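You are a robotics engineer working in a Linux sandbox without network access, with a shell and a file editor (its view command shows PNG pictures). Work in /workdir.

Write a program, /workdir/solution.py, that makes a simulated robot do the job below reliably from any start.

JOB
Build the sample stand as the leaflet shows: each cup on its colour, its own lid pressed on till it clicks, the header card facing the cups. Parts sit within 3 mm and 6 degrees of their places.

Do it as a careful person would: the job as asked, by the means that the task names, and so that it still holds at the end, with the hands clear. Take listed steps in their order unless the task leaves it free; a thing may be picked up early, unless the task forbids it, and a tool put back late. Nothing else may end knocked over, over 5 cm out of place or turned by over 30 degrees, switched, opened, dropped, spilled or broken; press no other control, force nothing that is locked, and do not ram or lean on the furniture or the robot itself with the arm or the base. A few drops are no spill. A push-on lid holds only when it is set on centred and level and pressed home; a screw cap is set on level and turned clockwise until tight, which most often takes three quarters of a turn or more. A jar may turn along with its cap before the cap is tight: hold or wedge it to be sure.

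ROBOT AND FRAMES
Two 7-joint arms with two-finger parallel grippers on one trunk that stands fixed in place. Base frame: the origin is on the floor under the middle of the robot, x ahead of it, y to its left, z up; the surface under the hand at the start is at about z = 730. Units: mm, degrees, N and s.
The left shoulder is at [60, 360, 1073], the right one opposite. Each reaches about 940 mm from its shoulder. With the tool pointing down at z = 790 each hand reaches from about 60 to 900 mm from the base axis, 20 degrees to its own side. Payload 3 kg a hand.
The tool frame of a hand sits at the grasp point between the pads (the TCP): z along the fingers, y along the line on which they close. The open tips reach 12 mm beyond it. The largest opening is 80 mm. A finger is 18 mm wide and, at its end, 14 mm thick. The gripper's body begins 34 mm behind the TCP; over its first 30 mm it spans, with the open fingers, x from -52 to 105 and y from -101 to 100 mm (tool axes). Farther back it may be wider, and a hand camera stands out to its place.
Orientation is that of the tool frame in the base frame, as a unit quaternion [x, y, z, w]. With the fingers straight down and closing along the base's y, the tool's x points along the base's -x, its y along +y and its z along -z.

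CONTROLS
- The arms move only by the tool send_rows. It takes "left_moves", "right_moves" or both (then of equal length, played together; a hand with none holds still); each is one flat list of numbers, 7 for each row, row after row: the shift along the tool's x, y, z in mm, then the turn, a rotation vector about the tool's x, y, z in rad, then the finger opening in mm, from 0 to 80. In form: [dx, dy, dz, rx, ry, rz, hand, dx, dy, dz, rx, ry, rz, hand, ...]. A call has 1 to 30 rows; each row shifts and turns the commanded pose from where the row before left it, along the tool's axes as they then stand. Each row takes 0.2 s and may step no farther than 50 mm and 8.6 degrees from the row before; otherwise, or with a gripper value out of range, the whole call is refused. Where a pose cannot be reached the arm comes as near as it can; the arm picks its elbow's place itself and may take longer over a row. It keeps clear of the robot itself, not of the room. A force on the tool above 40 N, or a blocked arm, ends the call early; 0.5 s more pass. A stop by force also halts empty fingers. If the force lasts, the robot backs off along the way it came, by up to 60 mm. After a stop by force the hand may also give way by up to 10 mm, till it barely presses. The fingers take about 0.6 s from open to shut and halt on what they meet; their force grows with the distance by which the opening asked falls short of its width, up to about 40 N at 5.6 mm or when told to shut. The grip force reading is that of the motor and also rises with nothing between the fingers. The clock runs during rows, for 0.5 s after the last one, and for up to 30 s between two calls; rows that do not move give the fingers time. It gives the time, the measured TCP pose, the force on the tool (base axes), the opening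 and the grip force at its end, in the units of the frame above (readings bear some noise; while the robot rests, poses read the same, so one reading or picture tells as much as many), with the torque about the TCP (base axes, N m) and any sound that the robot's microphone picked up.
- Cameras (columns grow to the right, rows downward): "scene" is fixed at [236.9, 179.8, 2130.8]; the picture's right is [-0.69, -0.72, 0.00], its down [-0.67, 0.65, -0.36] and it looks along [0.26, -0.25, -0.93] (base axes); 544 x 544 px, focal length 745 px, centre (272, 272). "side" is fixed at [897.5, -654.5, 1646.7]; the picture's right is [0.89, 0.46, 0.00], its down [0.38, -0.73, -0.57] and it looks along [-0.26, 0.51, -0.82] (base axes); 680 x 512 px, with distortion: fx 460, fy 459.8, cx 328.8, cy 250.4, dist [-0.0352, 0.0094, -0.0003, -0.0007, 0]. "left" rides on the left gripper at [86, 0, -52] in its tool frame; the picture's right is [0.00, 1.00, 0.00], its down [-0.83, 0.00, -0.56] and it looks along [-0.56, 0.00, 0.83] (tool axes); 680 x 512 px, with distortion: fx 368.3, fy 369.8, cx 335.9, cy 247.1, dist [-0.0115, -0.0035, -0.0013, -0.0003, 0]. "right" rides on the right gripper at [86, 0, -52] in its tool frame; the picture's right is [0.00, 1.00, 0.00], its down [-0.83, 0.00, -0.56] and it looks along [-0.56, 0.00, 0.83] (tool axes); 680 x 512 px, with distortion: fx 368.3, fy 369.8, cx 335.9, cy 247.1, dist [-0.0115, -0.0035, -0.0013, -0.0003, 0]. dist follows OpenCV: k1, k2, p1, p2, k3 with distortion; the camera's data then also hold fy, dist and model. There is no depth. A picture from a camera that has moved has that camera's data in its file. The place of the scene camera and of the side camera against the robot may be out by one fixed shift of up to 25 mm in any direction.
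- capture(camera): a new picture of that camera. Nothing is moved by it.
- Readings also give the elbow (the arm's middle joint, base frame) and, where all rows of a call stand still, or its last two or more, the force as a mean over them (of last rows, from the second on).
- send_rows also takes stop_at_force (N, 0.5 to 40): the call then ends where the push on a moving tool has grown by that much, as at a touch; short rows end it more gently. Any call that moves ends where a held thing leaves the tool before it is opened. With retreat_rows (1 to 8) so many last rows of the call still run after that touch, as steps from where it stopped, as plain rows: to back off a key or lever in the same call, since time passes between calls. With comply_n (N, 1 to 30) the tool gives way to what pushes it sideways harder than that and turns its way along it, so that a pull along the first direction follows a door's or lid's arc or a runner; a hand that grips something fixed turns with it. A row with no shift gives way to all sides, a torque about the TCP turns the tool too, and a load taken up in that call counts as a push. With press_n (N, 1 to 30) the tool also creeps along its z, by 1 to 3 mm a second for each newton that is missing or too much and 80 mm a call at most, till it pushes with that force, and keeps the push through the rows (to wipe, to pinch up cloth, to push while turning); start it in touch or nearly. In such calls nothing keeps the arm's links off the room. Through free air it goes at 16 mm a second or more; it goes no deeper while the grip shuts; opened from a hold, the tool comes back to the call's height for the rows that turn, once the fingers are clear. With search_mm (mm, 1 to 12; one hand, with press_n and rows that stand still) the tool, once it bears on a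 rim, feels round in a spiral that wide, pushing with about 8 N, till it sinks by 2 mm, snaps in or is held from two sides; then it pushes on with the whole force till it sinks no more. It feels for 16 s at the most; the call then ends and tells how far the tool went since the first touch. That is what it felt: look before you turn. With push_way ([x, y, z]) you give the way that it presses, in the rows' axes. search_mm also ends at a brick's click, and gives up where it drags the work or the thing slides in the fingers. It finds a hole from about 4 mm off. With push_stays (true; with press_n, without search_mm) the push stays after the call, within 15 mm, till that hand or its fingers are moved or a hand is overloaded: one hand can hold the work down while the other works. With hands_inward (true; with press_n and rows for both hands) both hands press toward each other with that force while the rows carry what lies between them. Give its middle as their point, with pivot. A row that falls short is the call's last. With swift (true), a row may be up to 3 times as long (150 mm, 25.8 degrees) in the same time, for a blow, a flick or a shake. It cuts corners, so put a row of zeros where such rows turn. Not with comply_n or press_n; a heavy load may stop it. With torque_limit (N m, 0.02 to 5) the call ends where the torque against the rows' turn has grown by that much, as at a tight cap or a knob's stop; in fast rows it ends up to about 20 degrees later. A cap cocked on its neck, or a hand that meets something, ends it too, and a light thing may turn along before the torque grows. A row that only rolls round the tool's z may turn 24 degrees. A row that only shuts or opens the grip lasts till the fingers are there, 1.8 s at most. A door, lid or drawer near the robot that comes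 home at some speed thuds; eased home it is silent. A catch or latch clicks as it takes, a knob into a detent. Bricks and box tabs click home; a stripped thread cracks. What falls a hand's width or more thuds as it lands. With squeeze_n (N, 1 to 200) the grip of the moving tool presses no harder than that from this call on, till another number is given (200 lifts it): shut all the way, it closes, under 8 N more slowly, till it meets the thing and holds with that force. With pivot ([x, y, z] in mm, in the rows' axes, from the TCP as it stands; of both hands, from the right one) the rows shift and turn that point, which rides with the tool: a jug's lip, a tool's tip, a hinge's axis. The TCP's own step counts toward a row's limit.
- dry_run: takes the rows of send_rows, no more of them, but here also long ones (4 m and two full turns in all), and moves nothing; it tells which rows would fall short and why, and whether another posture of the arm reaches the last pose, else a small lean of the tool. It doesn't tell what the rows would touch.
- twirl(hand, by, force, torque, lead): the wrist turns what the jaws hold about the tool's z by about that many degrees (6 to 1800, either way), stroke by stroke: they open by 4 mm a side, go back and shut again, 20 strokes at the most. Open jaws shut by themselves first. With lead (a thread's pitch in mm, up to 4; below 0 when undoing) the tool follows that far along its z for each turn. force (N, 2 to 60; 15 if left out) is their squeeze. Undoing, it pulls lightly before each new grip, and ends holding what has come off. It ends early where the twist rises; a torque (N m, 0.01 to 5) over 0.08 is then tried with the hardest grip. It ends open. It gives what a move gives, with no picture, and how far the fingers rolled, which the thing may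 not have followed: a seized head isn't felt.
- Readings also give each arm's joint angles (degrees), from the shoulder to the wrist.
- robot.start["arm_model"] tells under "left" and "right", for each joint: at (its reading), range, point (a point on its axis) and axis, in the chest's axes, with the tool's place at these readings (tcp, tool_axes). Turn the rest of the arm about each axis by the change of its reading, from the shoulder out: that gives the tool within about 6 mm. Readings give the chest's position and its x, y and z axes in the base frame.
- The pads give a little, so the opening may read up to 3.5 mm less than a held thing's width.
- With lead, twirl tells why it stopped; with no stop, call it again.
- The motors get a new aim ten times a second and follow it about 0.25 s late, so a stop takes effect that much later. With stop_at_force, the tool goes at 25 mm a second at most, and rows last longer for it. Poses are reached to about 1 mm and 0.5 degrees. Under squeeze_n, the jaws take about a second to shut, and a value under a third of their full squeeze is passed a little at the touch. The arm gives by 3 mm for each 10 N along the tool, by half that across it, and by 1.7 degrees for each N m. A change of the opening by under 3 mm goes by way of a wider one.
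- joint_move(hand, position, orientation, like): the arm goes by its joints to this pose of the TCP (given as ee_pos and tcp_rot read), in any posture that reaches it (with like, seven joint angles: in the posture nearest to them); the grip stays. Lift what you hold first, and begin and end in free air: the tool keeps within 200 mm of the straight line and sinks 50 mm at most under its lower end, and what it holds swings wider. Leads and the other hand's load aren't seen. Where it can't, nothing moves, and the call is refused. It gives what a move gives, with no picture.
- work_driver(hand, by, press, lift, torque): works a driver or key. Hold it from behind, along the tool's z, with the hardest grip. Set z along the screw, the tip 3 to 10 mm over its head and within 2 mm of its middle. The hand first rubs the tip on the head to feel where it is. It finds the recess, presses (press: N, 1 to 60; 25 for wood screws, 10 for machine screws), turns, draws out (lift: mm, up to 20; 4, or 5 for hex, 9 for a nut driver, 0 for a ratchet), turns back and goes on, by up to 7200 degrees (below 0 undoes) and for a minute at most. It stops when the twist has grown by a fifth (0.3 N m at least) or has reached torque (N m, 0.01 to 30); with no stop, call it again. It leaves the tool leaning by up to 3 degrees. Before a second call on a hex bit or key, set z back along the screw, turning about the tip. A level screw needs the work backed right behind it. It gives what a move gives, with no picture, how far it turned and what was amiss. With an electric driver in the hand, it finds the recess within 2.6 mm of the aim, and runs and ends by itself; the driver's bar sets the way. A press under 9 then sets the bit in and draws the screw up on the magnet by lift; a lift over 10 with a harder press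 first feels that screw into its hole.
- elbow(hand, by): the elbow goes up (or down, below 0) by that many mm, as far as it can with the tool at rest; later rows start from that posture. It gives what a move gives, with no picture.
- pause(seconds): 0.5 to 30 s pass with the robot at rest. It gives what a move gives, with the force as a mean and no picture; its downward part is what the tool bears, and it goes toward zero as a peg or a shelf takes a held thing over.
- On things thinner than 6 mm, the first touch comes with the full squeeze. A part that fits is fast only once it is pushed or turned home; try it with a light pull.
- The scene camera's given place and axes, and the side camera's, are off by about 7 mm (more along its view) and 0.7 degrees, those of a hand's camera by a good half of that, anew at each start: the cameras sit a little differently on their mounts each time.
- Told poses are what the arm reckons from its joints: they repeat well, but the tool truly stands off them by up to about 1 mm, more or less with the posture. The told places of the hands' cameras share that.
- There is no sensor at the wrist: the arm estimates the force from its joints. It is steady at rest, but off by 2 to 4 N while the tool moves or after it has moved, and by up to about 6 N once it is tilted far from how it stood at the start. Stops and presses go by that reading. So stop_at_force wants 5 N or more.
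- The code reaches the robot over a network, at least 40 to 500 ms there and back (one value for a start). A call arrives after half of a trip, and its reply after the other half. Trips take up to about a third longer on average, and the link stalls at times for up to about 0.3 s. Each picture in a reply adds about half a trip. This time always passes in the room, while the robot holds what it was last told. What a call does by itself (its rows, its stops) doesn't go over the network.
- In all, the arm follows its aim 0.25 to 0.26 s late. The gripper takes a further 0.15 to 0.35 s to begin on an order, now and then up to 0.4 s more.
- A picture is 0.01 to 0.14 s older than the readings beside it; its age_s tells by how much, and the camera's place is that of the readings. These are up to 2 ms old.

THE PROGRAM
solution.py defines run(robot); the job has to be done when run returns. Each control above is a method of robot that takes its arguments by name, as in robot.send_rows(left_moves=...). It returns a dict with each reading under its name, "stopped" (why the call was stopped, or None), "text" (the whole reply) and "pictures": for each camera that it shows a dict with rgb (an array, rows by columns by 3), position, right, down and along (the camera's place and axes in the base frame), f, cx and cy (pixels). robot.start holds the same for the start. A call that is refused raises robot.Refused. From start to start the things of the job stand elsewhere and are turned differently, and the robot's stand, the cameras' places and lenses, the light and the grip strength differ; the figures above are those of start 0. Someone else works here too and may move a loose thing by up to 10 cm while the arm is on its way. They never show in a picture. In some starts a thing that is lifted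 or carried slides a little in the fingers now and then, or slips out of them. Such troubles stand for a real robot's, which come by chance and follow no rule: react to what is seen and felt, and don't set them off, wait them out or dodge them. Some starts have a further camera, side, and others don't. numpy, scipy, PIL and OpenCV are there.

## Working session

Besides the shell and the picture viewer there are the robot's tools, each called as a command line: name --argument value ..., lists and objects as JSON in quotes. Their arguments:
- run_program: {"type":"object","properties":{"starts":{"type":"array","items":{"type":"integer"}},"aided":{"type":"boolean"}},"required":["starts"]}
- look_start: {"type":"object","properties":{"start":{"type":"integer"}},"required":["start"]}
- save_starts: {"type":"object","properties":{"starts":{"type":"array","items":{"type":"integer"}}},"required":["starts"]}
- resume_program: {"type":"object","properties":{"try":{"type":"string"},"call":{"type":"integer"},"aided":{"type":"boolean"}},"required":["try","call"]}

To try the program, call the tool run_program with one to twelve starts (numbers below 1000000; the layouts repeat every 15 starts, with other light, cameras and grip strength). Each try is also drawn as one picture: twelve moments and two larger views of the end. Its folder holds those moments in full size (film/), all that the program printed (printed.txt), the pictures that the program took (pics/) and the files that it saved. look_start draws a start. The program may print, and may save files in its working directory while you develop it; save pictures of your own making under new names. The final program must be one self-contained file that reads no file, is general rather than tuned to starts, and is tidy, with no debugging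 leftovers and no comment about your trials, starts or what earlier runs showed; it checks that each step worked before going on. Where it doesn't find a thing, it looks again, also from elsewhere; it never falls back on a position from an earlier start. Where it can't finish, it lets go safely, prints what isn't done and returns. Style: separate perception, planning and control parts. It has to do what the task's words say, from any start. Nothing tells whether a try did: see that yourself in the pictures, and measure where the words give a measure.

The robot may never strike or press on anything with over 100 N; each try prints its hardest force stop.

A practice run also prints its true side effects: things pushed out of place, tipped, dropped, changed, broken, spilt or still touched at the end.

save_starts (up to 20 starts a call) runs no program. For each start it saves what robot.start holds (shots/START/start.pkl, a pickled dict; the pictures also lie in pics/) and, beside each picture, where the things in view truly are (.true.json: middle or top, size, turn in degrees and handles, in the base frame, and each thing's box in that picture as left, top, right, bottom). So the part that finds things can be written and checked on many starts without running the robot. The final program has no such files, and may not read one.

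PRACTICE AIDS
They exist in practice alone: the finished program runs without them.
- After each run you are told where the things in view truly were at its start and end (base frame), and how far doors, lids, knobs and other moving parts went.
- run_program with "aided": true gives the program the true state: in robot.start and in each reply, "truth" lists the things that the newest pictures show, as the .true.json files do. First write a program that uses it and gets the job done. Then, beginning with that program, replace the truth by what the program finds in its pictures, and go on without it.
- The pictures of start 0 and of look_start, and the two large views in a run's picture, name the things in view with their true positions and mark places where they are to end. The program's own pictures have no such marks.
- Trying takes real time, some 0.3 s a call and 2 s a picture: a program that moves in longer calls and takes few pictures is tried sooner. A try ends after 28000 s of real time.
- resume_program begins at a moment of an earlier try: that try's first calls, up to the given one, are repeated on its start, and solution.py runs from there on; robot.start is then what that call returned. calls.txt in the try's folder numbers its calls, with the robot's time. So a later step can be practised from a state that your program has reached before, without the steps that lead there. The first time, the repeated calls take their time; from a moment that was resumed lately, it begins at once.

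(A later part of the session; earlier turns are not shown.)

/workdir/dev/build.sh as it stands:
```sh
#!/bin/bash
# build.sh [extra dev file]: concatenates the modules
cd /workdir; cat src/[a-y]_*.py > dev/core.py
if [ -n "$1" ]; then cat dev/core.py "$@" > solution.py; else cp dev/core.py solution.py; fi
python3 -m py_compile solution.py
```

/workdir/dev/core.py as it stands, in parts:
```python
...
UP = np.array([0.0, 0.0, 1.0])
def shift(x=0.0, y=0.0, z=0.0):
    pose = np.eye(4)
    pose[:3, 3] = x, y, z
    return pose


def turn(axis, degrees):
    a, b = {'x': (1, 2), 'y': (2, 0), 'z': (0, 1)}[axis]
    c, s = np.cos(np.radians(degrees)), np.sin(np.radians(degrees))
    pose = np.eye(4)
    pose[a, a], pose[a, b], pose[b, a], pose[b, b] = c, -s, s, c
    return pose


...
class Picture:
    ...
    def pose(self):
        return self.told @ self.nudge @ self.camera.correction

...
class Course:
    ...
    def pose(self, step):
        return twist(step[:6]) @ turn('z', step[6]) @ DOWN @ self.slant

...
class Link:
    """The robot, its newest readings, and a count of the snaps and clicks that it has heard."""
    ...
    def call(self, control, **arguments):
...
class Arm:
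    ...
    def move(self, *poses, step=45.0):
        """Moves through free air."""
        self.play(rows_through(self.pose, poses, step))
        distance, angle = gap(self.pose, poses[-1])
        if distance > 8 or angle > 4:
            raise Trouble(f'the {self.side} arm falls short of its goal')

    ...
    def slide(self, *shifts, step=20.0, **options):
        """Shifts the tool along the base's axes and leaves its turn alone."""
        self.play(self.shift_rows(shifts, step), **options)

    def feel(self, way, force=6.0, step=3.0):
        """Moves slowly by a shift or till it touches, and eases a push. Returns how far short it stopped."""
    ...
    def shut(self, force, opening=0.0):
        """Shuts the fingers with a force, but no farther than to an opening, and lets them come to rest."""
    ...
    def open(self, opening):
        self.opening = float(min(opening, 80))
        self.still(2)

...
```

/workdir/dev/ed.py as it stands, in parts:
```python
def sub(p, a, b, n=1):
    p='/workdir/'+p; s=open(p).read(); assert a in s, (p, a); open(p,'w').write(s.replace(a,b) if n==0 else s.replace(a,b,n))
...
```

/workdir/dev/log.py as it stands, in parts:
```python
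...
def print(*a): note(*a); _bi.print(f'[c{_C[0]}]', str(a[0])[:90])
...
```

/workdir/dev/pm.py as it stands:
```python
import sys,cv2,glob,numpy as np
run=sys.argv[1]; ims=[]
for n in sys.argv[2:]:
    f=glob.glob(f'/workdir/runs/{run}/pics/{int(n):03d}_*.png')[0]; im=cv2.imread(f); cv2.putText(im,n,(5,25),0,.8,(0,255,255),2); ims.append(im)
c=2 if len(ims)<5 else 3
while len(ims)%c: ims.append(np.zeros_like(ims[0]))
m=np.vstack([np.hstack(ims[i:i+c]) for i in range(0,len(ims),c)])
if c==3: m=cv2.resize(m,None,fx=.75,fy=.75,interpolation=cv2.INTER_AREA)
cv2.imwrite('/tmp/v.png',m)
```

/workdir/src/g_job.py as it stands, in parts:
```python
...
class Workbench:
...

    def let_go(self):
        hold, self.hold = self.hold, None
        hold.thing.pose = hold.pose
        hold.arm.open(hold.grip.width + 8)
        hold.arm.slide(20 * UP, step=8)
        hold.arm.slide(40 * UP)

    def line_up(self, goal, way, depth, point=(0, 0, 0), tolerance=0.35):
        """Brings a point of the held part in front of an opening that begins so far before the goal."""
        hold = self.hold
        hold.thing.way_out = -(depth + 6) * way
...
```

```bash
cd /workdir; cat > dev/unstick.py <<'EOF'

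def run(robot):
    link = Link(robot)
    arm = Arm(link, 'left')
    print(arm.width)
    arm.open(52.8 + 16)
    link.call('capture', camera='left')
    arm.slide(20 * UP, step=8)
    arm.slide(40 * UP)
    link.call('capture', camera='left')
EOF
dev/build.sh dev/unstick.py
```

```text
(no output)
```

resume_program --try "045_start47" --call 286

```text
start 47: the program ran to its end; ended at 474 s after 5 calls; force stops 0; side effects: ss cup blue is still touched; picture: runs/050_start47/film.png
truly, at the start (base frame, mm): sample stand base middle [589.0, 65.0, 741.0], turned -90.0 degrees; holed shelf middle [697.0, 74.0, 734.0], turned -93.0 degrees; wooden upright middle [469.0, 208.0, 758.0], turned 114.0 degrees; dark cross peg middle [419.0, 80.0, 734.0], turned -69.0 degrees; wooden upright middle [756.0, 309.0, 758.0], turned 41.0 degrees; dark cross peg middle [516.0, -223.0, 734.0], turned -82.0 degrees; header card middle [816.0, -211.0, 793.0], turned -101.0 degrees; yellow sample cup middle [370.0, 185.0, 751.0], turned -3.0 degrees; green sample cup middle [679.0, 475.0, 753.0], turned -168.0 degrees; red sample cup middle [477.0, 428.0, 755.0], turned -26.0 degrees; blue sample cup middle [659.0, 347.0, 758.0], turned -58.0 degrees; black sample cup middle [853.0, 412.0, 762.0], turned 28.0 degrees; yellow cup lid middle [757.0, -310.0, 737.0], turned -84.0 degrees; green cup lid middle [602.0, -290.0, 737.0], turned -21.0 degrees; red cup lid middle [671.0, -193.0, 737.0], turned 73.0 degrees; blue cup lid middle [363.0, -53.0, 737.0], turned 76.0 degrees
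truly, at the end (base frame, mm): sample stand base middle [589.0, 65.0, 741.0], turned -90.0 degrees; holed shelf middle [579.0, 65.0, 775.0], turned -90.0 degrees; wooden upright middle [580.0, 241.0, 770.0], turned 90.0 degrees; dark cross peg middle [578.0, 241.0, 784.0], turned 90.0 degrees; wooden upright middle [580.0, -111.0, 770.0], turned -90.0 degrees; dark cross peg middle [576.0, -110.0, 783.0], turned 90.0 degrees; header card middle [816.0, -211.0, 793.0], turned -101.0 degrees; yellow sample cup middle [578.0, 197.0, 773.0], turned 28.0 degrees; green sample cup middle [578.0, 139.0, 775.0], turned 163.0 degrees; red sample cup middle [578.0, 76.0, 777.0], turned -83.0 degrees; blue sample cup middle [570.0, 10.0, 837.0], turned -56.0 degrees; black sample cup middle [853.0, 412.0, 762.0], turned 28.0 degrees; yellow cup lid middle [757.0, -310.0, 737.0], turned -84.0 degrees; green cup lid middle [602.0, -290.0, 737.0], turned -21.0 degrees; red cup lid middle [671.0, -193.0, 737.0], turned 73.0 degrees; blue cup lid middle [363.0, -53.0, 737.0], turned 76.0 degrees
49.0
```

```bash
cd /workdir; cat > dev/unstick.py <<'EOF'

def run(robot):
    link = Link(robot)
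    arm = Arm(link, 'left')
    home = arm.pose
    def test(name):
        arm.move(home, step=5)
        arm.slide(14 * UP, step=8)
        link.call('capture', camera='left')
        print(name, arm.force)
        arm.move(home, step=5)
    arm.open(52.8 + 8)
    test('plain')
    arm.slide(-4 * UP, step=2)
    test('down')
    arm.move(home @ turn('z', 20), home @ turn('z', -20))
    test('turn')
    arm.move(home @ shift(x=7), home @ shift(x=-7), step=3)
    test('x')
    arm.move(home @ turn('y', 8), home @ turn('y', -8), step=3)
    test('lean')
    arm.shut(200, 49.2); arm.open(60.8)
    test('reshut')
EOF
dev/build.sh dev/unstick.py
```

```text
(no output)
```

resume_program --try "045_start47" --call 286

```text
start 47: the program ran to its end; ended at 504 s after 32 calls; force stops 0; side effects: none; picture: runs/051_start47/film.png
truly, at the start (base frame, mm): sample stand base middle [589.0, 65.0, 741.0], turned -90.0 degrees; holed shelf middle [697.0, 74.0, 734.0], turned -93.0 degrees; wooden upright middle [469.0, 208.0, 758.0], turned 114.0 degrees; dark cross peg middle [419.0, 80.0, 734.0], turned -69.0 degrees; wooden upright middle [756.0, 309.0, 758.0], turned 41.0 degrees; dark cross peg middle [516.0, -223.0, 734.0], turned -82.0 degrees; header card middle [816.0, -211.0, 793.0], turned -101.0 degrees; yellow sample cup middle [370.0, 185.0, 751.0], turned -3.0 degrees; green sample cup middle [679.0, 475.0, 753.0], turned -168.0 degrees; red sample cup middle [477.0, 428.0, 755.0], turned -26.0 degrees; blue sample cup middle [659.0, 347.0, 758.0], turned -58.0 degrees; black sample cup middle [853.0, 412.0, 762.0], turned 28.0 degrees; yellow cup lid middle [757.0, -310.0, 737.0], turned -84.0 degrees; green cup lid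 middle [602.0, -290.0, 737.0], turned -21.0 degrees; red cup lid middle [671.0, -193.0, 737.0], turned 73.0 degrees; blue cup lid middle [363.0, -53.0, 737.0], turned 76.0 degrees
truly, at the end (base frame, mm): sample stand base middle [589.0, 65.0, 741.0], turned -90.0 degrees; holed shelf middle [583.0, 65.0, 772.0], turned -90.0 degrees; wooden upright middle [582.0, 241.0, 768.0], turned 90.0 degrees; dark cross peg middle [584.0, 240.0, 781.0], turned 90.0 degrees; wooden upright middle [582.0, -111.0, 768.0], turned -90.0 degrees; dark cross peg middle [582.0, -110.0, 781.0], turned 91.0 degrees; header card middle [816.0, -211.0, 793.0], turned -101.0 degrees; yellow sample cup middle [583.0, 197.0, 773.0], turned 28.0 degrees; green sample cup middle [583.0, 139.0, 775.0], turned 163.0 degrees; red sample cup middle [583.0, 76.0, 777.0], turned -82.0 degrees; blue sample cup middle [582.0, 9.0, 780.0], turned -54.0 degrees; black sample cup middle [853.0, 412.0, 762.0], turned 28.0 degrees; yellow cup lid middle [757.0, -310.0, 737.0], turned -84.0 degrees; green cup lid middle [602.0, -290.0, 737.0], turned -21.0 degrees; red cup lid middle [671.0, -193.0, 737.0], turned 73.0 degrees; blue cup lid middle [363.0, -53.0, 737.0], turned 76.0 degrees
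plain [ 1.4  1.  -2.9]
down [ 1.4 -0.5 -2.9]
turn [ 1.4  0.2 -2.5]
x [ 1.1 -0.8 -1.8]
lean [ 1.3  0.2 -3. ]
reshut [ 0.3 -0.4 -2. ]
```

```bash
cd /workdir; ls runs/051_start47/pics | grep png; python3 dev/pm.py 051_start47 $(ls runs/051_start47/pics | grep _left.png | cut -c1-3 | tail -6)
```

```text
323_left.png
327_left.png
332_left.png
337_left.png
342_left.png
348_left.png
355_left.png
```

View /tmp/v.png

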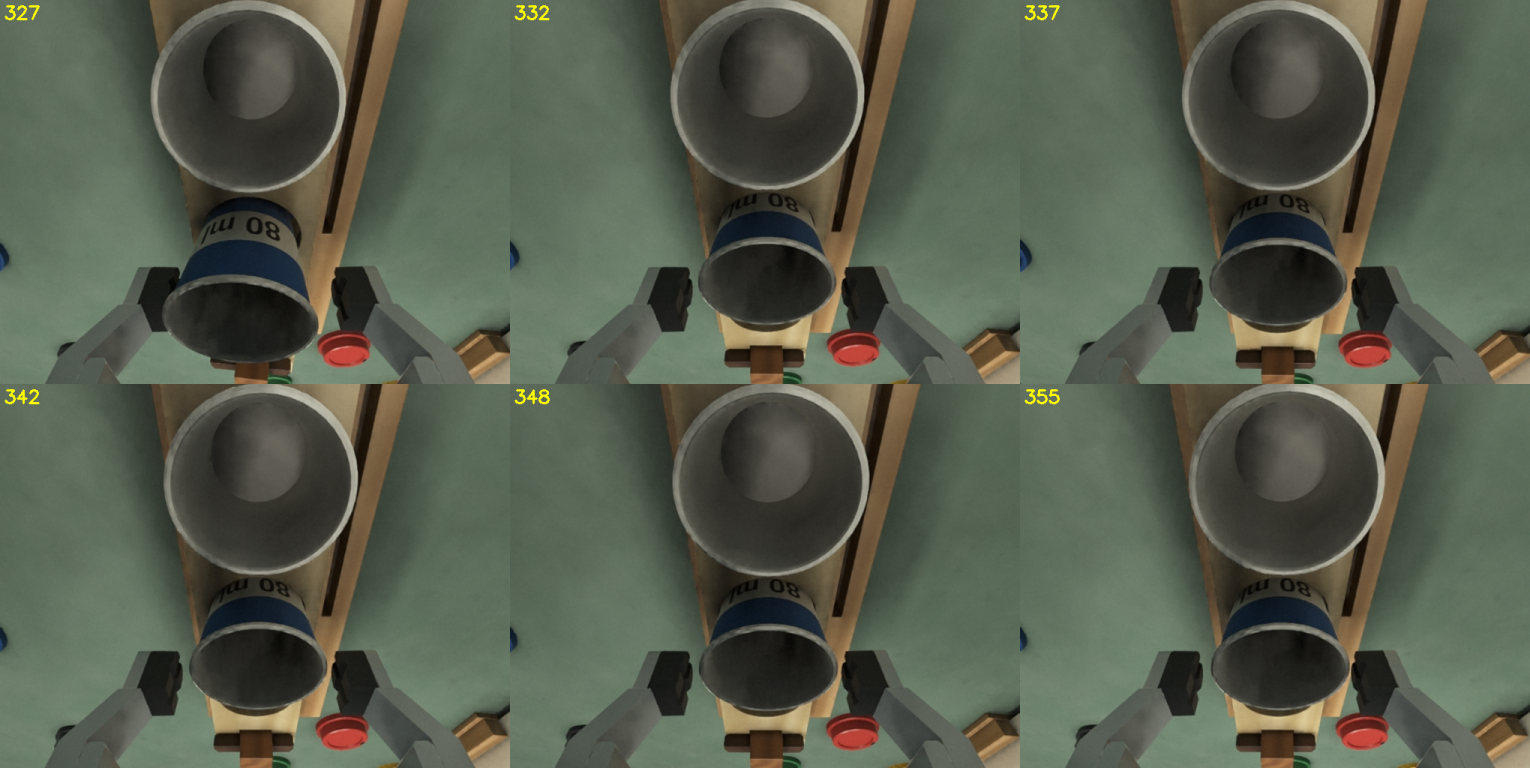

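```bash
cd /workdir; cat > dev/unstick.py <<'EOF'

def run(robot):
    link = Link(robot)
    arm = Arm(link, 'left')
    home = arm.pose
    arm.open(52.8 + 8)
    print(arm.pose[:3,3])
    print(arm.feel(-4 * UP), arm.pose[:3,3], arm.force)
    arm.slide(20 * UP, step=8)
    arm.slide(40 * UP)
EOF
dev/build.sh dev/unstick.py
```

```text
(no output)
```

resume_program --try "045_start47" --call 286

```text
start 47: the program ran to its end; ended at 474 s after 4 calls; force stops 0; side effects: ss cup blue is still touched; picture: runs/052_start47/film.png
truly, at the start (base frame, mm): sample stand base middle [589.0, 65.0, 741.0], turned -90.0 degrees; holed shelf middle [697.0, 74.0, 734.0], turned -93.0 degrees; wooden upright middle [469.0, 208.0, 758.0], turned 114.0 degrees; dark cross peg middle [419.0, 80.0, 734.0], turned -69.0 degrees; wooden upright middle [756.0, 309.0, 758.0], turned 41.0 degrees; dark cross peg middle [516.0, -223.0, 734.0], turned -82.0 degrees; header card middle [816.0, -211.0, 793.0], turned -101.0 degrees; yellow sample cup middle [370.0, 185.0, 751.0], turned -3.0 degrees; green sample cup middle [679.0, 475.0, 753.0], turned -168.0 degrees; red sample cup middle [477.0, 428.0, 755.0], turned -26.0 degrees; blue sample cup middle [659.0, 347.0, 758.0], turned -58.0 degrees; black sample cup middle [853.0, 412.0, 762.0], turned 28.0 degrees; yellow cup lid middle [757.0, -310.0, 737.0], turned -84.0 degrees; green cup lid middle [602.0, -290.0, 737.0], turned -21.0 degrees; red cup lid middle [671.0, -193.0, 737.0], turned 73.0 degrees; blue cup lid middle [363.0, -53.0, 737.0], turned 76.0 degrees
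truly, at the end (base frame, mm): sample stand base middle [589.0, 65.0, 741.0], turned -90.0 degrees; holed shelf middle [581.0, 65.0, 772.0], turned -90.0 degrees; wooden upright middle [582.0, 241.0, 768.0], turned 90.0 degrees; dark cross peg middle [582.0, 240.0, 781.0], turned 90.0 degrees; wooden upright middle [582.0, -111.0, 768.0], turned -90.0 degrees; dark cross peg middle [580.0, -110.0, 781.0], turned 90.0 degrees; header card middle [816.0, -211.0, 793.0], turned -101.0 degrees; yellow sample cup middle [581.0, 196.0, 773.0], turned 28.0 degrees; green sample cup middle [581.0, 139.0, 775.0], turned 163.0 degrees; red sample cup middle [581.0, 76.0, 777.0], turned -83.0 degrees; blue sample cup middle [574.0, 10.0, 838.0], turned -56.0 degrees; black sample cup middle [853.0, 412.0, 762.0], turned 28.0 degrees; yellow cup lid middle [757.0, -310.0, 737.0], turned -84.0 degrees; green cup lid middle [602.0, -290.0, 737.0], turned -21.0 degrees; red cup lid middle [671.0, -193.0, 737.0], turned 73.0 degrees; blue cup lid middle [363.0, -53.0, 737.0], turned 76.0 degrees
[581.7   9.2 799.4]
3.8999999999999773 [582.2   8.8 799.3] [ 1.2  0.9 -0.9]
```

```bash
cd /workdir; cat > dev/unstick.py <<'EOF'

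def run(robot):
    link = Link(robot)
    arm = Arm(link, 'left')
    home = arm.pose
    arm.open(52.8 + 8)
    print(arm.pose[:3,3], arm.force)
    arm.slide(-4 * UP, step=2)
    print(arm.pose[:3,3], arm.force)
    arm.slide(24 * UP, step=8)
    arm.slide(40 * UP)
EOF
dev/build.sh dev/unstick.py
```

```text
(no output)
```

resume_program --try "045_start47" --call 286

```text
start 47: the program ran to its end; ended at 474 s after 4 calls; force stops 0; side effects: ss cup blue is still touched; picture: runs/053_start47/film.png
truly, at the start (base frame, mm): sample stand base middle [589.0, 65.0, 741.0], turned -90.0 degrees; holed shelf middle [697.0, 74.0, 734.0], turned -93.0 degrees; wooden upright middle [469.0, 208.0, 758.0], turned 114.0 degrees; dark cross peg middle [419.0, 80.0, 734.0], turned -69.0 degrees; wooden upright middle [756.0, 309.0, 758.0], turned 41.0 degrees; dark cross peg middle [516.0, -223.0, 734.0], turned -82.0 degrees; header card middle [816.0, -211.0, 793.0], turned -101.0 degrees; yellow sample cup middle [370.0, 185.0, 751.0], turned -3.0 degrees; green sample cup middle [679.0, 475.0, 753.0], turned -168.0 degrees; red sample cup middle [477.0, 428.0, 755.0], turned -26.0 degrees; blue sample cup middle [659.0, 347.0, 758.0], turned -58.0 degrees; black sample cup middle [853.0, 412.0, 762.0], turned 28.0 degrees; yellow cup lid middle [757.0, -310.0, 737.0], turned -84.0 degrees; green cup lid middle [602.0, -290.0, 737.0], turned -21.0 degrees; red cup lid middle [671.0, -193.0, 737.0], turned 73.0 degrees; blue cup lid middle [363.0, -53.0, 737.0], turned 76.0 degrees
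truly, at the end (base frame, mm): sample stand base middle [589.0, 65.0, 741.0], turned -90.0 degrees; holed shelf middle [581.0, 65.0, 772.0], turned -90.0 degrees; wooden upright middle [582.0, 241.0, 768.0], turned 90.0 degrees; dark cross peg middle [582.0, 240.0, 781.0], turned 90.0 degrees; wooden upright middle [582.0, -111.0, 768.0], turned -90.0 degrees; dark cross peg middle [580.0, -110.0, 781.0], turned 91.0 degrees; header card middle [816.0, -211.0, 793.0], turned -101.0 degrees; yellow sample cup middle [581.0, 197.0, 773.0], turned 28.0 degrees; green sample cup middle [581.0, 139.0, 775.0], turned 163.0 degrees; red sample cup middle [582.0, 76.0, 777.0], turned -83.0 degrees; blue sample cup middle [574.0, 9.0, 837.0], turned -56.0 degrees; black sample cup middle [853.0, 412.0, 762.0], turned 28.0 degrees; yellow cup lid middle [757.0, -310.0, 737.0], turned -84.0 degrees; green cup lid middle [602.0, -290.0, 737.0], turned -21.0 degrees; red cup lid middle [671.0, -193.0, 737.0], turned 73.0 degrees; blue cup lid middle [363.0, -53.0, 737.0], turned 76.0 degrees
[581.7   9.2 799.4] [ 1.6  0.8 -0.9]
[581.7   8.6 798.3] [0.2 1.6 6.5]
```

```bash
cd /workdir; cat > dev/unstick.py <<'EOF'

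def run(robot):
    link = Link(robot)
    arm = Arm(link, 'left')
    home = arm.pose
    arm.open(52.8 + 8)
    arm.move(home @ turn('z', 15), home @ turn('z', -15), home)
    print(arm.pose[:3,3], arm.force)
    arm.slide(14 * UP, step=8)
    link.call('capture', camera='left')
    arm.move(home, step=5)
    arm.slide(14 * UP, step=8)
    link.call('capture', camera='left')
    arm.move(home, step=5)
    arm.move(home @ shift(x=7), home @ shift(x=-7), home, step=3)
    arm.slide(14 * UP, step=8)
    link.call('capture', camera='left')
    arm.slide(46 * UP)
    link.call('capture', camera='left')
EOF
dev/build.sh dev/unstick.py
```

```text
(no output)
```

resume_program --try "045_start47" --call 286

```text
start 47: the program ran to its end; ended at 484 s after 13 calls; force stops 0; side effects: none; picture: runs/054_start47/film.png
truly, at the start (base frame, mm): sample stand base middle [589.0, 65.0, 741.0], turned -90.0 degrees; holed shelf middle [697.0, 74.0, 734.0], turned -93.0 degrees; wooden upright middle [469.0, 208.0, 758.0], turned 114.0 degrees; dark cross peg middle [419.0, 80.0, 734.0], turned -69.0 degrees; wooden upright middle [756.0, 309.0, 758.0], turned 41.0 degrees; dark cross peg middle [516.0, -223.0, 734.0], turned -82.0 degrees; header card middle [816.0, -211.0, 793.0], turned -101.0 degrees; yellow sample cup middle [370.0, 185.0, 751.0], turned -3.0 degrees; green sample cup middle [679.0, 475.0, 753.0], turned -168.0 degrees; red sample cup middle [477.0, 428.0, 755.0], turned -26.0 degrees; blue sample cup middle [659.0, 347.0, 758.0], turned -58.0 degrees; black sample cup middle [853.0, 412.0, 762.0], turned 28.0 degrees; yellow cup lid middle [757.0, -310.0, 737.0], turned -84.0 degrees; green cup lid middle [602.0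, -290.0, 737.0], turned -21.0 degrees; red cup lid middle [671.0, -193.0, 737.0], turned 73.0 degrees; blue cup lid middle [363.0, -53.0, 737.0], turned 76.0 degrees
truly, at the end (base frame, mm): sample stand base middle [589.0, 65.0, 741.0], turned -90.0 degrees; holed shelf middle [581.0, 64.0, 772.0], turned -90.0 degrees; wooden upright middle [582.0, 241.0, 768.0], turned 90.0 degrees; dark cross peg middle [581.0, 241.0, 781.0], turned 90.0 degrees; wooden upright middle [582.0, -111.0, 768.0], turned -90.0 degrees; dark cross peg middle [579.0, -111.0, 781.0], turned 90.0 degrees; header card middle [816.0, -211.0, 793.0], turned -101.0 degrees; yellow sample cup middle [581.0, 196.0, 773.0], turned 28.0 degrees; green sample cup middle [581.0, 138.0, 775.0], turned 163.0 degrees; red sample cup middle [581.0, 76.0, 777.0], turned -83.0 degrees; blue sample cup middle [581.0, 9.0, 780.0], turned -55.0 degrees; black sample cup middle [853.0, 412.0, 762.0], turned 28.0 degrees; yellow cup lid middle [757.0, -310.0, 737.0], turned -84.0 degrees; green cup lid middle [602.0, -290.0, 737.0], turned -21.0 degrees; red cup lid middle [671.0, -193.0, 737.0], turned 73.0 degrees; blue cup lid middle [363.0, -53.0, 737.0], turned 76.0 degrees
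[581.6   8.8 799.7] [ 2.6  0.3 -0.6]
```

```bash
cd /workdir; python3 dev/pm.py 054_start47 $(ls runs/054_start47/pics | grep _left.png | cut -c1-3 | tail -4); python3 -c "
import cv2; m=cv2.imread('/tmp/v.png'); cv2.imwrite('/tmp/v.png',cv2.resize(m,None,fx=.6,fy=.6,interpolation=cv2.INTER_AREA))"
```

```text
(no output)
```

View /tmp/v.png

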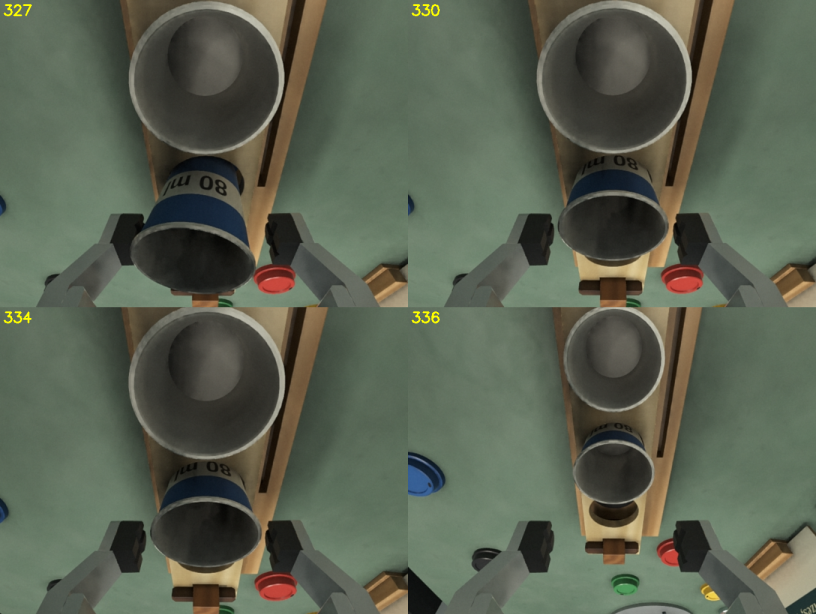

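```bash
cd /workdir; cp -r src src_v8; cd dev; python3 - <<'EOF'
from ed import *
sub('src/g_job.py', """    def let_go(self):
        hold, self.hold = self.hold, None
        hold.thing.pose = hold.pose
        hold.arm.open(hold.grip.width + 8)
        hold.arm.slide(20 * UP, step=8)
""", """    def let_go(self):
        \"\"\"Opens the fingers and takes them off. A cup may cling to a pad; a short dip on the way strips it off.\"\"\"
        hold, self.hold = self.hold, None
        hold.thing.pose = hold.pose
        hold.arm.open(hold.grip.width + 8)
        if hold.grip.sag:
            hold.arm.slide(14 * UP, step=8)
            hold.arm.slide(-13.5 * UP, step=5)
        hold.arm.slide(20 * UP, step=8)
""")
EOF
cd ..; cat > dev/unstick.py <<'EOF'

def run(robot):
    link = Link(robot)
    arm = Arm(link, 'left')
    arm.open(52.8 + 8)
    arm.slide(14 * UP, step=8)
    arm.slide(-13.5 * UP, step=5)
    print(arm.pose[:3,3], arm.force)
    arm.slide(20 * UP, step=8)
    arm.slide(40 * UP)
EOF
dev/build.sh dev/unstick.py; cat runs/045_start54/printed.txt runs/045_start50/printed.txt runs/045_start46/printed.txt
```

```text
Trouble: the yellow lid is not in the fingers as it was taken.
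Trouble: the yellow lid is not in the fingers as it was taken.
Trouble: the fingers missed the black lid.
The stand is built.
Trouble: the fingers missed the peg.
The stand is built.
Trouble: the black cup is not in the fingers as it was taken.
Trouble: the card is not in the fingers as it was taken.
Trouble: the card is not to be seen.
Trouble: the card is not to be seen.
Trouble: the card is not to be seen.
Trouble: the card is not to be seen.
Trouble: the card is not to be seen.
Not in place: card.
```

resume_program --try "045_start47" --call 286

```text
start 47: the program ran to its end; ended at 475 s after 5 calls; force stops 0; side effects: ss cup blue is still touched; picture: runs/055_start47/film.png
truly, at the start (base frame, mm): sample stand base middle [589.0, 65.0, 741.0], turned -90.0 degrees; holed shelf middle [697.0, 74.0, 734.0], turned -93.0 degrees; wooden upright middle [469.0, 208.0, 758.0], turned 114.0 degrees; dark cross peg middle [419.0, 80.0, 734.0], turned -69.0 degrees; wooden upright middle [756.0, 309.0, 758.0], turned 41.0 degrees; dark cross peg middle [516.0, -223.0, 734.0], turned -82.0 degrees; header card middle [816.0, -211.0, 793.0], turned -101.0 degrees; yellow sample cup middle [370.0, 185.0, 751.0], turned -3.0 degrees; green sample cup middle [679.0, 475.0, 753.0], turned -168.0 degrees; red sample cup middle [477.0, 428.0, 755.0], turned -26.0 degrees; blue sample cup middle [659.0, 347.0, 758.0], turned -58.0 degrees; black sample cup middle [853.0, 412.0, 762.0], turned 28.0 degrees; yellow cup lid middle [757.0, -310.0, 737.0], turned -84.0 degrees; green cup lid middle [602.0, -290.0, 737.0], turned -21.0 degrees; red cup lid middle [671.0, -193.0, 737.0], turned 73.0 degrees; blue cup lid middle [363.0,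 -53.0, 737.0], turned 76.0 degrees
truly, at the end (base frame, mm): sample stand base middle [589.0, 65.0, 741.0], turned -90.0 degrees; holed shelf middle [581.0, 65.0, 772.0], turned -90.0 degrees; wooden upright middle [582.0, 241.0, 768.0], turned 90.0 degrees; dark cross peg middle [582.0, 241.0, 781.0], turned 90.0 degrees; wooden upright middle [582.0, -111.0, 768.0], turned -90.0 degrees; dark cross peg middle [580.0, -110.0, 781.0], turned 90.0 degrees; header card middle [816.0, -211.0, 793.0], turned -101.0 degrees; yellow sample cup middle [581.0, 197.0, 773.0], turned 28.0 degrees; green sample cup middle [581.0, 139.0, 775.0], turned 163.0 degrees; red sample cup middle [581.0, 76.0, 777.0], turned -83.0 degrees; blue sample cup middle [574.0, 10.0, 838.0], turned -56.0 degrees; black sample cup middle [853.0, 412.0, 762.0], turned 28.0 degrees; yellow cup lid middle [757.0, -310.0, 737.0], turned -84.0 degrees; green cup lid middle [602.0, -290.0, 737.0], turned -21.0 degrees; red cup lid middle [671.0, -193.0, 737.0], turned 73.0 degrees; blue cup lid middle [363.0, -53.0, 737.0], turned 76.0 degrees
[581.8   9.5 799.8] [2.1 0.6 0.2]
```

```bash
cd /workdir; sed -n 1,25p dev/t72.py; sed -n 1,175p src/d_detect.py
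```

```text
from st import *
import json,sys,view
def rawpic(run,n,cam,opening):
    f=glob.glob(f'/workdir/runs/{run}/pics/{n:03d}_*.json')[0]; d=json.load(open(f)); d['rgb']=cv2.imread(f[:-4]+'png')[...,::-1].copy()
    T=shift(*d['position']); T[:3,:3]=Rotation.from_matrix(np.array([d['right'],d['down'],d['along']]).T).as_matrix()
    return Picture(d,cam,T@inverse(cam.told_mount),opening)
if __name__=='__main__':
  b=bench('048_start49/state_289.pkl'); cam=b.arms['right'].camera; ims=[]
  for n,w in((300,8.2),(304,17),*[(int(a.split(':')[0]),float(a.split(':')[1])) for a in sys.argv[1:]]):
    p=rawpic('045_start49',n,cam,w); seats=[q.seat for q in b.pegs]
    for q in b.pegs: q.seat=None
    st=b.stand(); f=follow(st,p,known(b.pegs)); b.move_stand(f.pose)
    u=min(b.uprights,key=lambda u:np.linalg.norm(u.middle-p.eye)); peg=min(b.pegs,key=lambda q:np.linalg.norm(q.middle-p.eye))
    goal=u.pose@shift(z=CROSS_HOLE_Z-PEG_SIDE/2); goal=goal@turn('z',0 if goal[0,1]>0 else 180)
    fs=[confirm(peg,goal@shift(y=y),[p],known(b.things,peg),SEATED) for y in(-3,-1.5,0,1.5)]
    fu=confirm(u,u.pose,[p],known(b.things,u),PLAY)
    print(n,'stand',round(f.agreement,2),f.pose[:3,3],yaw_of(f.pose).round(2),'upright',round(fu.agreement,2),fu.pose[:3,3],(inverse(goal)@fu.pose)[:2,3])
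    for q in fs: print('   ',round(q.agreement,2),q.points,untwist(inverse(goal)@q.pose),apply(q.pose,peg.centre))
    q=best_fit(fs); ims.append(crop(p,peg.shape,q.pose,known(b.things,peg),110,3,False))
    for q,s in zip(b.pegs,seats): q.seat=s
  mosaic(ims,2,'/tmp/v.png')


# ======================================================================================
# Perception: finding the parts
# ======================================================================================

WORK_AREA = np.array([[270, -640], [1000, 640]])
RELIEF_CELL = 4.0
ON_TABLE = (4, 4, FIXED, FIXED, FIXED, 5)
STANDING = (3, 3, 0.4, FIXED, FIXED, 3)
STAND_AT_REST = (1, 1, 0.4, 0.03, 0.03, 0.2)
PLAY = (0.8, 0.8, FIXED, FIXED, FIXED, 0.3)
SIDE_PLAY = (0.8, FIXED, FIXED, FIXED, FIXED, FIXED)
SEATED = (1.5, 1.5, 0.5, 0.6, 0.6, 1)
PINCHED = (0.5, 0.3, 3, 0.5, 3, 0.5)
HANGING = (1, 0.6, 3, 1.5, 3, FIXED)
TUMBLED = (4, 4, 4, 8, 8, 8)


def learn_table_tint(camera, pictures, level):
    """The mat is the commonest colour in the middle of the table."""
    spots = lattice(range(370, 830, 12), range(-400, 400, 12), [level])
    hues = []
    for picture in pictures:
        pixels, inside = picture.project(spots)
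        hues.append(sample(picture.hues, pixels[inside]))
    hues = np.vstack(hues)
    tint = np.median(hues, axis=0)
    for width in (0.12, 0.06, 0.04):
        tint = np.median(hues[np.abs(hues - tint)[:, :2].max(1) < width], axis=0)
    camera.table_tint = tint


def paint_match(picture, shape, poses, blind, occlusion=False):
    """For each pose and each of the shape's patches: the shares of its spots that are seen with the
    right and with a wrong colour."""
    poses = np.asarray(poses)
    right, wrong = [], []
    for tint, spots, wanted in shape.patches:
        if occlusion:
            spots = spots[shape.faces(spots, apply(inverse(poses[0]), picture.eye))]
        pixels, seen = picture.project(spots @ poses[:, :3, :3].transpose(0, 2, 1) + poses[:, None, :3, 3])
        seen &= ~lookup(blind, pixels)
        agrees = (lookup(picture.tints, pixels) & BIT[tint] > 0) == wanted
        right.append((seen & agrees).sum(1) / max(len(spots), 3))
        wrong.append((seen & ~agrees).sum(1) / max(len(spots), 3))
    return np.transpose(right), np.transpose(wrong)


def paint_score(picture, shape, poses, blind, occlusion=False):
    right, wrong = paint_match(picture, shape, poses, blind, occlusion)
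    return (right - wrong).mean(1)


def blobs(picture, tint, blind, level):
    """The middles and areas, on a level plane, of the picture's patches of one tint."""
    mask = ((picture.tints & BIT[tint] > 0) & ~blind).astype(np.uint8)
    mask = cv2.morphologyEx(mask, cv2.MORPH_OPEN, np.ones((3, 3), np.uint8))
    mask = cv2.morphologyEx(mask, cv2.MORPH_CLOSE, np.ones((3, 3), np.uint8))
    for contour in cv2.findContours(mask, cv2.RETR_LIST, cv2.CHAIN_APPROX_SIMPLE)[0]:
        if cv2.contourArea(contour) > 70:
            moments = cv2.moments(cv2.convexHull(picture.on_level(contour, level)[:, :2].astype(np.float32)))
            middle = np.array([moments['m10'], moments['m01']]) / max(moments['m00'], 1.0)
            if np.all((middle > WORK_AREA[0]) & (middle < WORK_AREA[1])):
                yield middle, moments['m00']


def guesses(thing, views, level):
    """The poses on the table at which patches of colour suggest the thing, the likeliest first."""
    shape, found = thing.shape, []
    turns = np.array([turn('z', yaw) for yaw in np.arange(0, max(shape.period, 1), min(15, 350 / thing.radius))])
    for picture, blind in views:
        patches = {}
        for tint, point, area in shape.marks:
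            if (tint, point[2]) not in patches:
                patches[tint, point[2]] = list(blobs(picture, tint, blind, level + point[2]))
            for middle, size in patches[tint, point[2]]:
                if 0.35 < size / area < 2.6:
                    poses = shift(*middle, level) @ turns @ shift(*-point[:2])
                    scores = paint_score(picture, shape, poses, blind)
                    found.append((scores.max(), poses[scores.argmax()]))
    rated = []
    for _, pose in sorted(found, key=lambda guess: -guess[0])[:70]:
        rated.append((sum(max(0.0, paint_score(p, shape, [pose], blind)[0]) ** 2 for p, blind in views), pose))
    kept = []
    for _, pose in sorted(rated, key=lambda guess: -guess[0]):
        if all(gap(pose, other)[0] > 18 or (shape.period == 360 and gap(pose, other)[1] > 90) for other in kept):
            kept.append(pose)
    return kept


def centre_on_paint(thing, pose, views):
    """Moves a pose over the table to where the thing's colours agree best with the pictures."""
    views = [(p, blind) for p, blind in views if paint_match(p, thing.shape, [pose], blind)[0].mean() > 0.2]
    for step in (4.0, 1.5):
        yaws = np.arange(-2, 3) * min(3 * step, 60 * step / thing.radius) if thing.shape.period else [0]
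        moves = sorted(lattice(step * np.arange(-2, 3), step * np.arange(-2, 3), yaws), key=np.linalg.norm)
        poses = [pose @ flat(x, y, 0, yaw) for x, y, yaw in moves]
        scores = np.zeros(len(poses))
        for picture, blind in views:
            scores += np.maximum(paint_score(picture, thing.shape, poses, blind, True), 0) ** 2
        pose = poses[scores.argmax()]
    return pose


def support(thing, pose, picture, blind, others):
    """From 0 to 1: how well a picture bears out this pose, by colours and by edges."""
    right, wrong = (shares[0] for shares in paint_match(picture, thing.shape, [pose], blind, True))
    seen = right + wrong
    outline = Outline(picture, thing.shape, pose, others)
    if seen.mean() < 0.3 or len(outline) < 20:
        return 0.0
    colours = right[seen > 0.2] / seen[seen > 0.2]
    edges = outline.match(pose, 2.5).hit.mean()
    colours = (colours.mean() + np.quantile(colours, thing.shape.doubtful)) / 2
    return seen.mean() * np.clip((colours - 0.6) / 0.35, 0, 1) * np.clip((edges - 0.35) / 0.5, 0, 1)


def known(things, itself=None):
    return [(t.shape, t.pose) for t in things if t is not itself and t.pose is not None]


def views_of(pictures, others):
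    """Each picture with the pixels that the fingers or other things take up."""
    return [(picture, picture.silhouette([(picture.fingers, picture.hand), *others])) for picture in pictures]


def leans(shape, pose):
    return [pose @ turn('x', angle) for angle in np.arange(-4, 5) * shape.slack / 2] if shape.slack else [pose]


def examine(thing, pose, views, others):
    """Fits a rough pose on the table to the nearest views. Returns their support and the pose."""
    views = [(p, blind) for p, blind in views if paint_score(p, thing.shape, [pose], blind, True)[0] > 0.15]
    views = sorted(views, key=lambda view: np.linalg.norm(view[0].eye - pose[:3, 3]))[:4]
    pictures = [picture for picture, _ in views]
    pose = snap(thing.shape, leans(thing.shape, pose), pictures, grid(4.8, 0.8), others)
    pose = refine(thing.shape, pose, pictures, ON_TABLE, others, (3.5, 3, 2.5, 2)).pose
    return sum(support(thing, pose, p, blind, others) for p, blind in views), pose


def find(thing, pictures, others, level, hint=None):
    """The support of the pose on the table that the pictures bear out best, and that pose."""
    views, level = views_of(pictures, others), level + thing.shape.stand
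    found = [(0.0, None) if hint is None else examine(thing, flat(*hint[:2, 3], level, yaw_of(hint)), views, others)]
    for count, pose in enumerate(guesses(thing, views, level)[:14]):
        if count < 4 or max(backing for backing, _ in found) < 0.5:
            found.append(examine(thing, centre_on_paint(thing, pose, views), views, others))
    return max(found, key=lambda entry: entry[0])


class Search:
    """Looks for a thing that may have fallen over, or onto others."""

    def __init__(self, thing, pictures, others, surroundings):
        self.thing, self.others, self.origin = thing, others, surroundings.origin
        self.views, self.floor = views_of(pictures, []), surroundings.relief(others)
        tints, spots, normals = zip(*thing.shape.coats)
        self.bits = np.repeat([BIT[tint] for tint in tints], list(map(len, spots)))
        self.spots, self.normals = np.vstack(spots), np.vstack(normals)
        self.random = np.random.default_rng(0)

    def in_the_open(self, points):
        points = points - self.origin
        return points[..., 2] > lookup(self.floor, points[..., 1::-1] / RELIEF_CELL)

    def places(self):
        """The points on which each of the thing's colours falls in many pictures, the likeliest first."""
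        points = lattice(*(range(lo, hi, 8) for lo, hi in WORK_AREA.T), self.origin[2] + np.arange(4, 120, 8))
        points, bits = points[self.in_the_open(points)], np.unique(self.bits)
        votes, looks = np.zeros((len(bits), len(points))), np.zeros(len(points))
        for picture, blind in self.views:
            pixels, seen = picture.project(points)
            seen &= ~lookup(blind, pixels)
            looks += seen
```

```bash
cd /workdir; sed -n 175,300p src/d_detect.py; grep -n "def good" -A8 src/*.py; grep -n "def calibrate_on_fingers" -A14 src/c_vision.py; grep -n "def learn_table_tint" -A10 src/c_vision.py
```

```text
            looks += seen
            for bit, row in zip(bits, votes):
                row += seen * lookup(cv2.blur((picture.tints & bit > 0).astype(np.float32), (9, 9)), pixels)
        shares, found = votes.prod(0) ** (1 / len(bits)) / (looks + 5), []
        while len(found) < 8 and shares.max() > 0.1:
            found.append(points[shares.argmax()])
            shares[np.linalg.norm(points - found[-1], axis=1) < self.thing.radius + 15] = 0
        return found

    def nearest_views(self, place):
        views = [(p, blind) for p, blind in self.views for pixel, inside in [p.project(place)]
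                 if inside and not lookup(blind, pixel) and not p.covered(place[None], self.others)[0]]
        return sorted(views, key=lambda view: np.linalg.norm(view[0].eye - place))[:6]

    def coat_scores(self, views, poses):
        """From 0 to 1 for each pose: how well the views show the thing's colours there."""
        axes = poses[:, :3, :3].transpose(0, 2, 1)
        points, normals = poses[:, None, :3, 3] + self.spots @ axes, self.normals @ axes
        in_the_open, scores = self.in_the_open(points), []
        for picture, blind in views:
            rays = picture.eye - points
            rays /= np.linalg.norm(rays, axis=-1, keepdims=True)
            pixels, seen = picture.project(points)
            seen &= in_the_open & ((normals * (rays - 0.45 * normals)).sum(-1) >= 0) & ~lookup(blind, pixels)
            right = lookup(picture.tints, pixels) & self.bits > 0
            scores.append(np.maximum((seen * (2 * right - 1)).sum(1) / (seen.sum(1) + 10), 0))
        above_table = (points[..., 2] > self.origin[2] - 1).mean(1)
        upright_enough = poses[:, 2, 2] >= np.cos(np.radians(self.thing.shape.greatest_tilt))
        return np.mean(scores, axis=0) * above_table ** 2 * upright_enough

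    def scattered(self, poses, shifts, turns):
        """The poses, shifted and turned about the thing's middle by chance: by about so many mm and degrees."""
        moves = [twist(move) for move in self.random.normal(0, [shifts] * 3 + [turns] * 3, (len(poses), 6))]
        return poses @ shift(*self.thing.centre) @ np.array(moves) @ shift(*-self.thing.centre)

    def rough_pose(self, place, views):
        """Breeds poses near a place from those that fit the colours best."""
        radius = self.thing.radius
        poses = self.scattered([shift(*place - self.thing.centre)] * 2500, radius / 3, 90)
        for scatter in np.geomspace(20, 1, 14):
            best = poses[np.argsort(-self.coat_scores(views, poses))[:50]]
            poses = np.r_[best, self.scattered(np.repeat(best, 9, axis=0), radius * scatter / 80, scatter)]
        return poses[0]

    def rate(self, pose):
        """Fits a rough pose to the edges. Returns how well edges and colours bear it out, and the fitted pose."""
        views = self.nearest_views(apply(pose, self.thing.centre))
        if len(views) < 2:
            return 0.0, pose
        for reaches in ((12, 10, 8, 6, 5), (5, 3.5, 2.5, 2, 2)):
            fit = refine(self.thing.shape, pose, [picture for picture, _ in views], TUMBLED, self.others, reaches)
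            pose = fit.pose
        return fit.agreement * self.coat_scores(views, pose[None])[0], pose

    def find(self):
        """The rating of the pose that the pictures bear out best, and that pose."""
        found, centre = [(0.0, None)], shift(*self.thing.centre)
        for place in self.places():
            if len(views := self.nearest_views(place)) > 1:
                pose = self.rough_pose(place, views)
                found += map(self.rate, (pose, pose @ centre @ turn('x', 180) @ inverse(centre)))
        best = max(found, key=lambda entry: entry[0])
        for scatter in np.geomspace(15, 2, 20) if best[0] else ():
            best = max(best, self.rate(self.scattered([best[1]], 1.5, scatter)[0]), key=lambda entry: entry[0])
        return best


def at_rest(shape, pose, level):
    """A fitted pose, set flat if it nearly is so on the table. A round thing's y is made level."""
    if tilt_of(pose) < 7 and abs(pose[2, 3] - level) < 3:
        return flat(*pose[:2, 3], level, yaw_of(pose))
    return pose if shape.period else pose @ turn('z', np.degrees(np.arctan2(pose[2, 1], pose[2, 0])))


def best_fit(fits):
    return max(fits, key=lambda fit: fit.agreement)


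def confirm(thing, pose, pictures, others, spread):
    """Fits a pose that is known to a few mm to close pictures."""
    snapped = snap(thing.shape, leans(thing.shape, pose), pictures, grid(2.4, 0.4), others)
    return best_fit(refine(thing.shape, start, pictures, spread, others) for start in (pose, snapped))


def fit_on_way(thing, goal, way_out, pictures, others):
    """Fits a part that is in its seat or somewhere on its way in."""
    stops = [shift(*share * way_out) @ goal for share in np.linspace(0, 1, 8)]
    start = snap(thing.shape, stops, pictures, grid(3, 0.75, np.eye(3)), others)
    return best_fit(confirm(thing, pose, pictures, others, SEATED) for pose in (goal, start))


def follow(stand, picture, others):
    """Fits the stand to a close picture. A push at one end may have shifted and turned it."""
    fit = confirm(stand, stand.pose, [picture], others, STAND_AT_REST)
    if not fit.good(0.85):
        pivot = shift(*picture.hand[:3, 3])
        turns = [pivot @ turn('z', yaw) @ inverse(pivot) @ stand.pose for yaw in np.arange(-4, 4.1, 0.5)]
        start = snap(stand.shape, turns, [picture], grid(12, 0.75), others)
        pushed = refine(stand.shape, start, [picture], STAND_AT_REST, others)
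        if pushed.good(fit.agreement + 0.05):
            fit = pushed
    return fit


def fit_in_hand(shape, held, picture, others, spread, drift):
    """The pose in the tool frame of a shape between the fingers, where it may have slid or swung.
    From the first, it may sit off by the drift along the tool's x."""
    def fit_from(start):
        return refine(shape, start, [picture], spread, others, (8, 6, 4, 3, 2, 2), hand)

    hand = picture.hand
    fit = fit_from(hand @ held)
    if drift:
        slid = best_fit(fit_from(hand @ shift(x) @ held) for x in range(-drift, drift + 1, 2))
        if slid.good(fit.agreement + 0.02 + 6 / (slid.points + 1)):
            fit = slid
    if not fit.good(0.7, 0):
        down = hand[2, 1] * hand[:3, 1] - UP
        swings = [hand @ turn('y', angle) @ held for angle in sorted(range(-48, 49, 3), key=abs)]
        across = np.cross(hand[:3, 1], down)
        slides = lattice(np.arange(-6, 6.1, 0.75), np.arange(-4, 30, 0.6), [0]) @ [across, down, UP]
        slid = fit_from(snap(shape, swings, [picture], slides, others))
        if slid.good(fit.agreement + 0.1):
            fit = slid
    return Fit(inverse(hand) @ fit.pose, fit.agreement, fit.points)

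src/c_vision.py:215:    def good(self, agreement=0.55, points=25):
src/c_vision.py-216-        return self.agreement >= agreement and self.points >= points
src/c_vision.py-217-
src/c_vision.py-218-
src/c_vision.py-219-def edge_score(outline, pose, moves):
src/c_vision.py-220-    """How well the outline lies on the picture's edges after each of these shifts."""
src/c_vision.py-221-    picture = outline.picture
src/c_vision.py-222-    points, _, normals = outline.place(pose)
src/c_vision.py-223-    pick = slice(None, None, max(1, len(points) // 160))
272:def calibrate_on_fingers(camera, pictures):
273-    """Finds the camera's shift on its mount from where its pictures show the fingers."""
274-    def best_near(place, moves):
275-        camera.correction = shift(*place)
276-        scores = sum(edge_score(Outline(p, p.fingers, p.hand, own_fingers=True), p.hand, -moves @ p.pose[:3, :3].T)
277-                     for p in pictures)
278-        return scores.max(), place + moves[scores.argmax()]
279-
280-    rough = [best_near(np.array([0, 0, depth]), grid(17, 0.6)) for depth in np.arange(-26.0, 26.1)]
281-    place = max(rough, key=lambda entry: entry[0])[1]
282-    camera.correction = shift(*best_near(place, grid(1.0, 0.2, np.eye(3)))[1])
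283-
284-
285-def adjust(pictures, things, reaches=(6, 4, 3, 2, 2)):
286-    """Fits the cameras' mounts, the things on the table and the table's height to all pictures at once.
```

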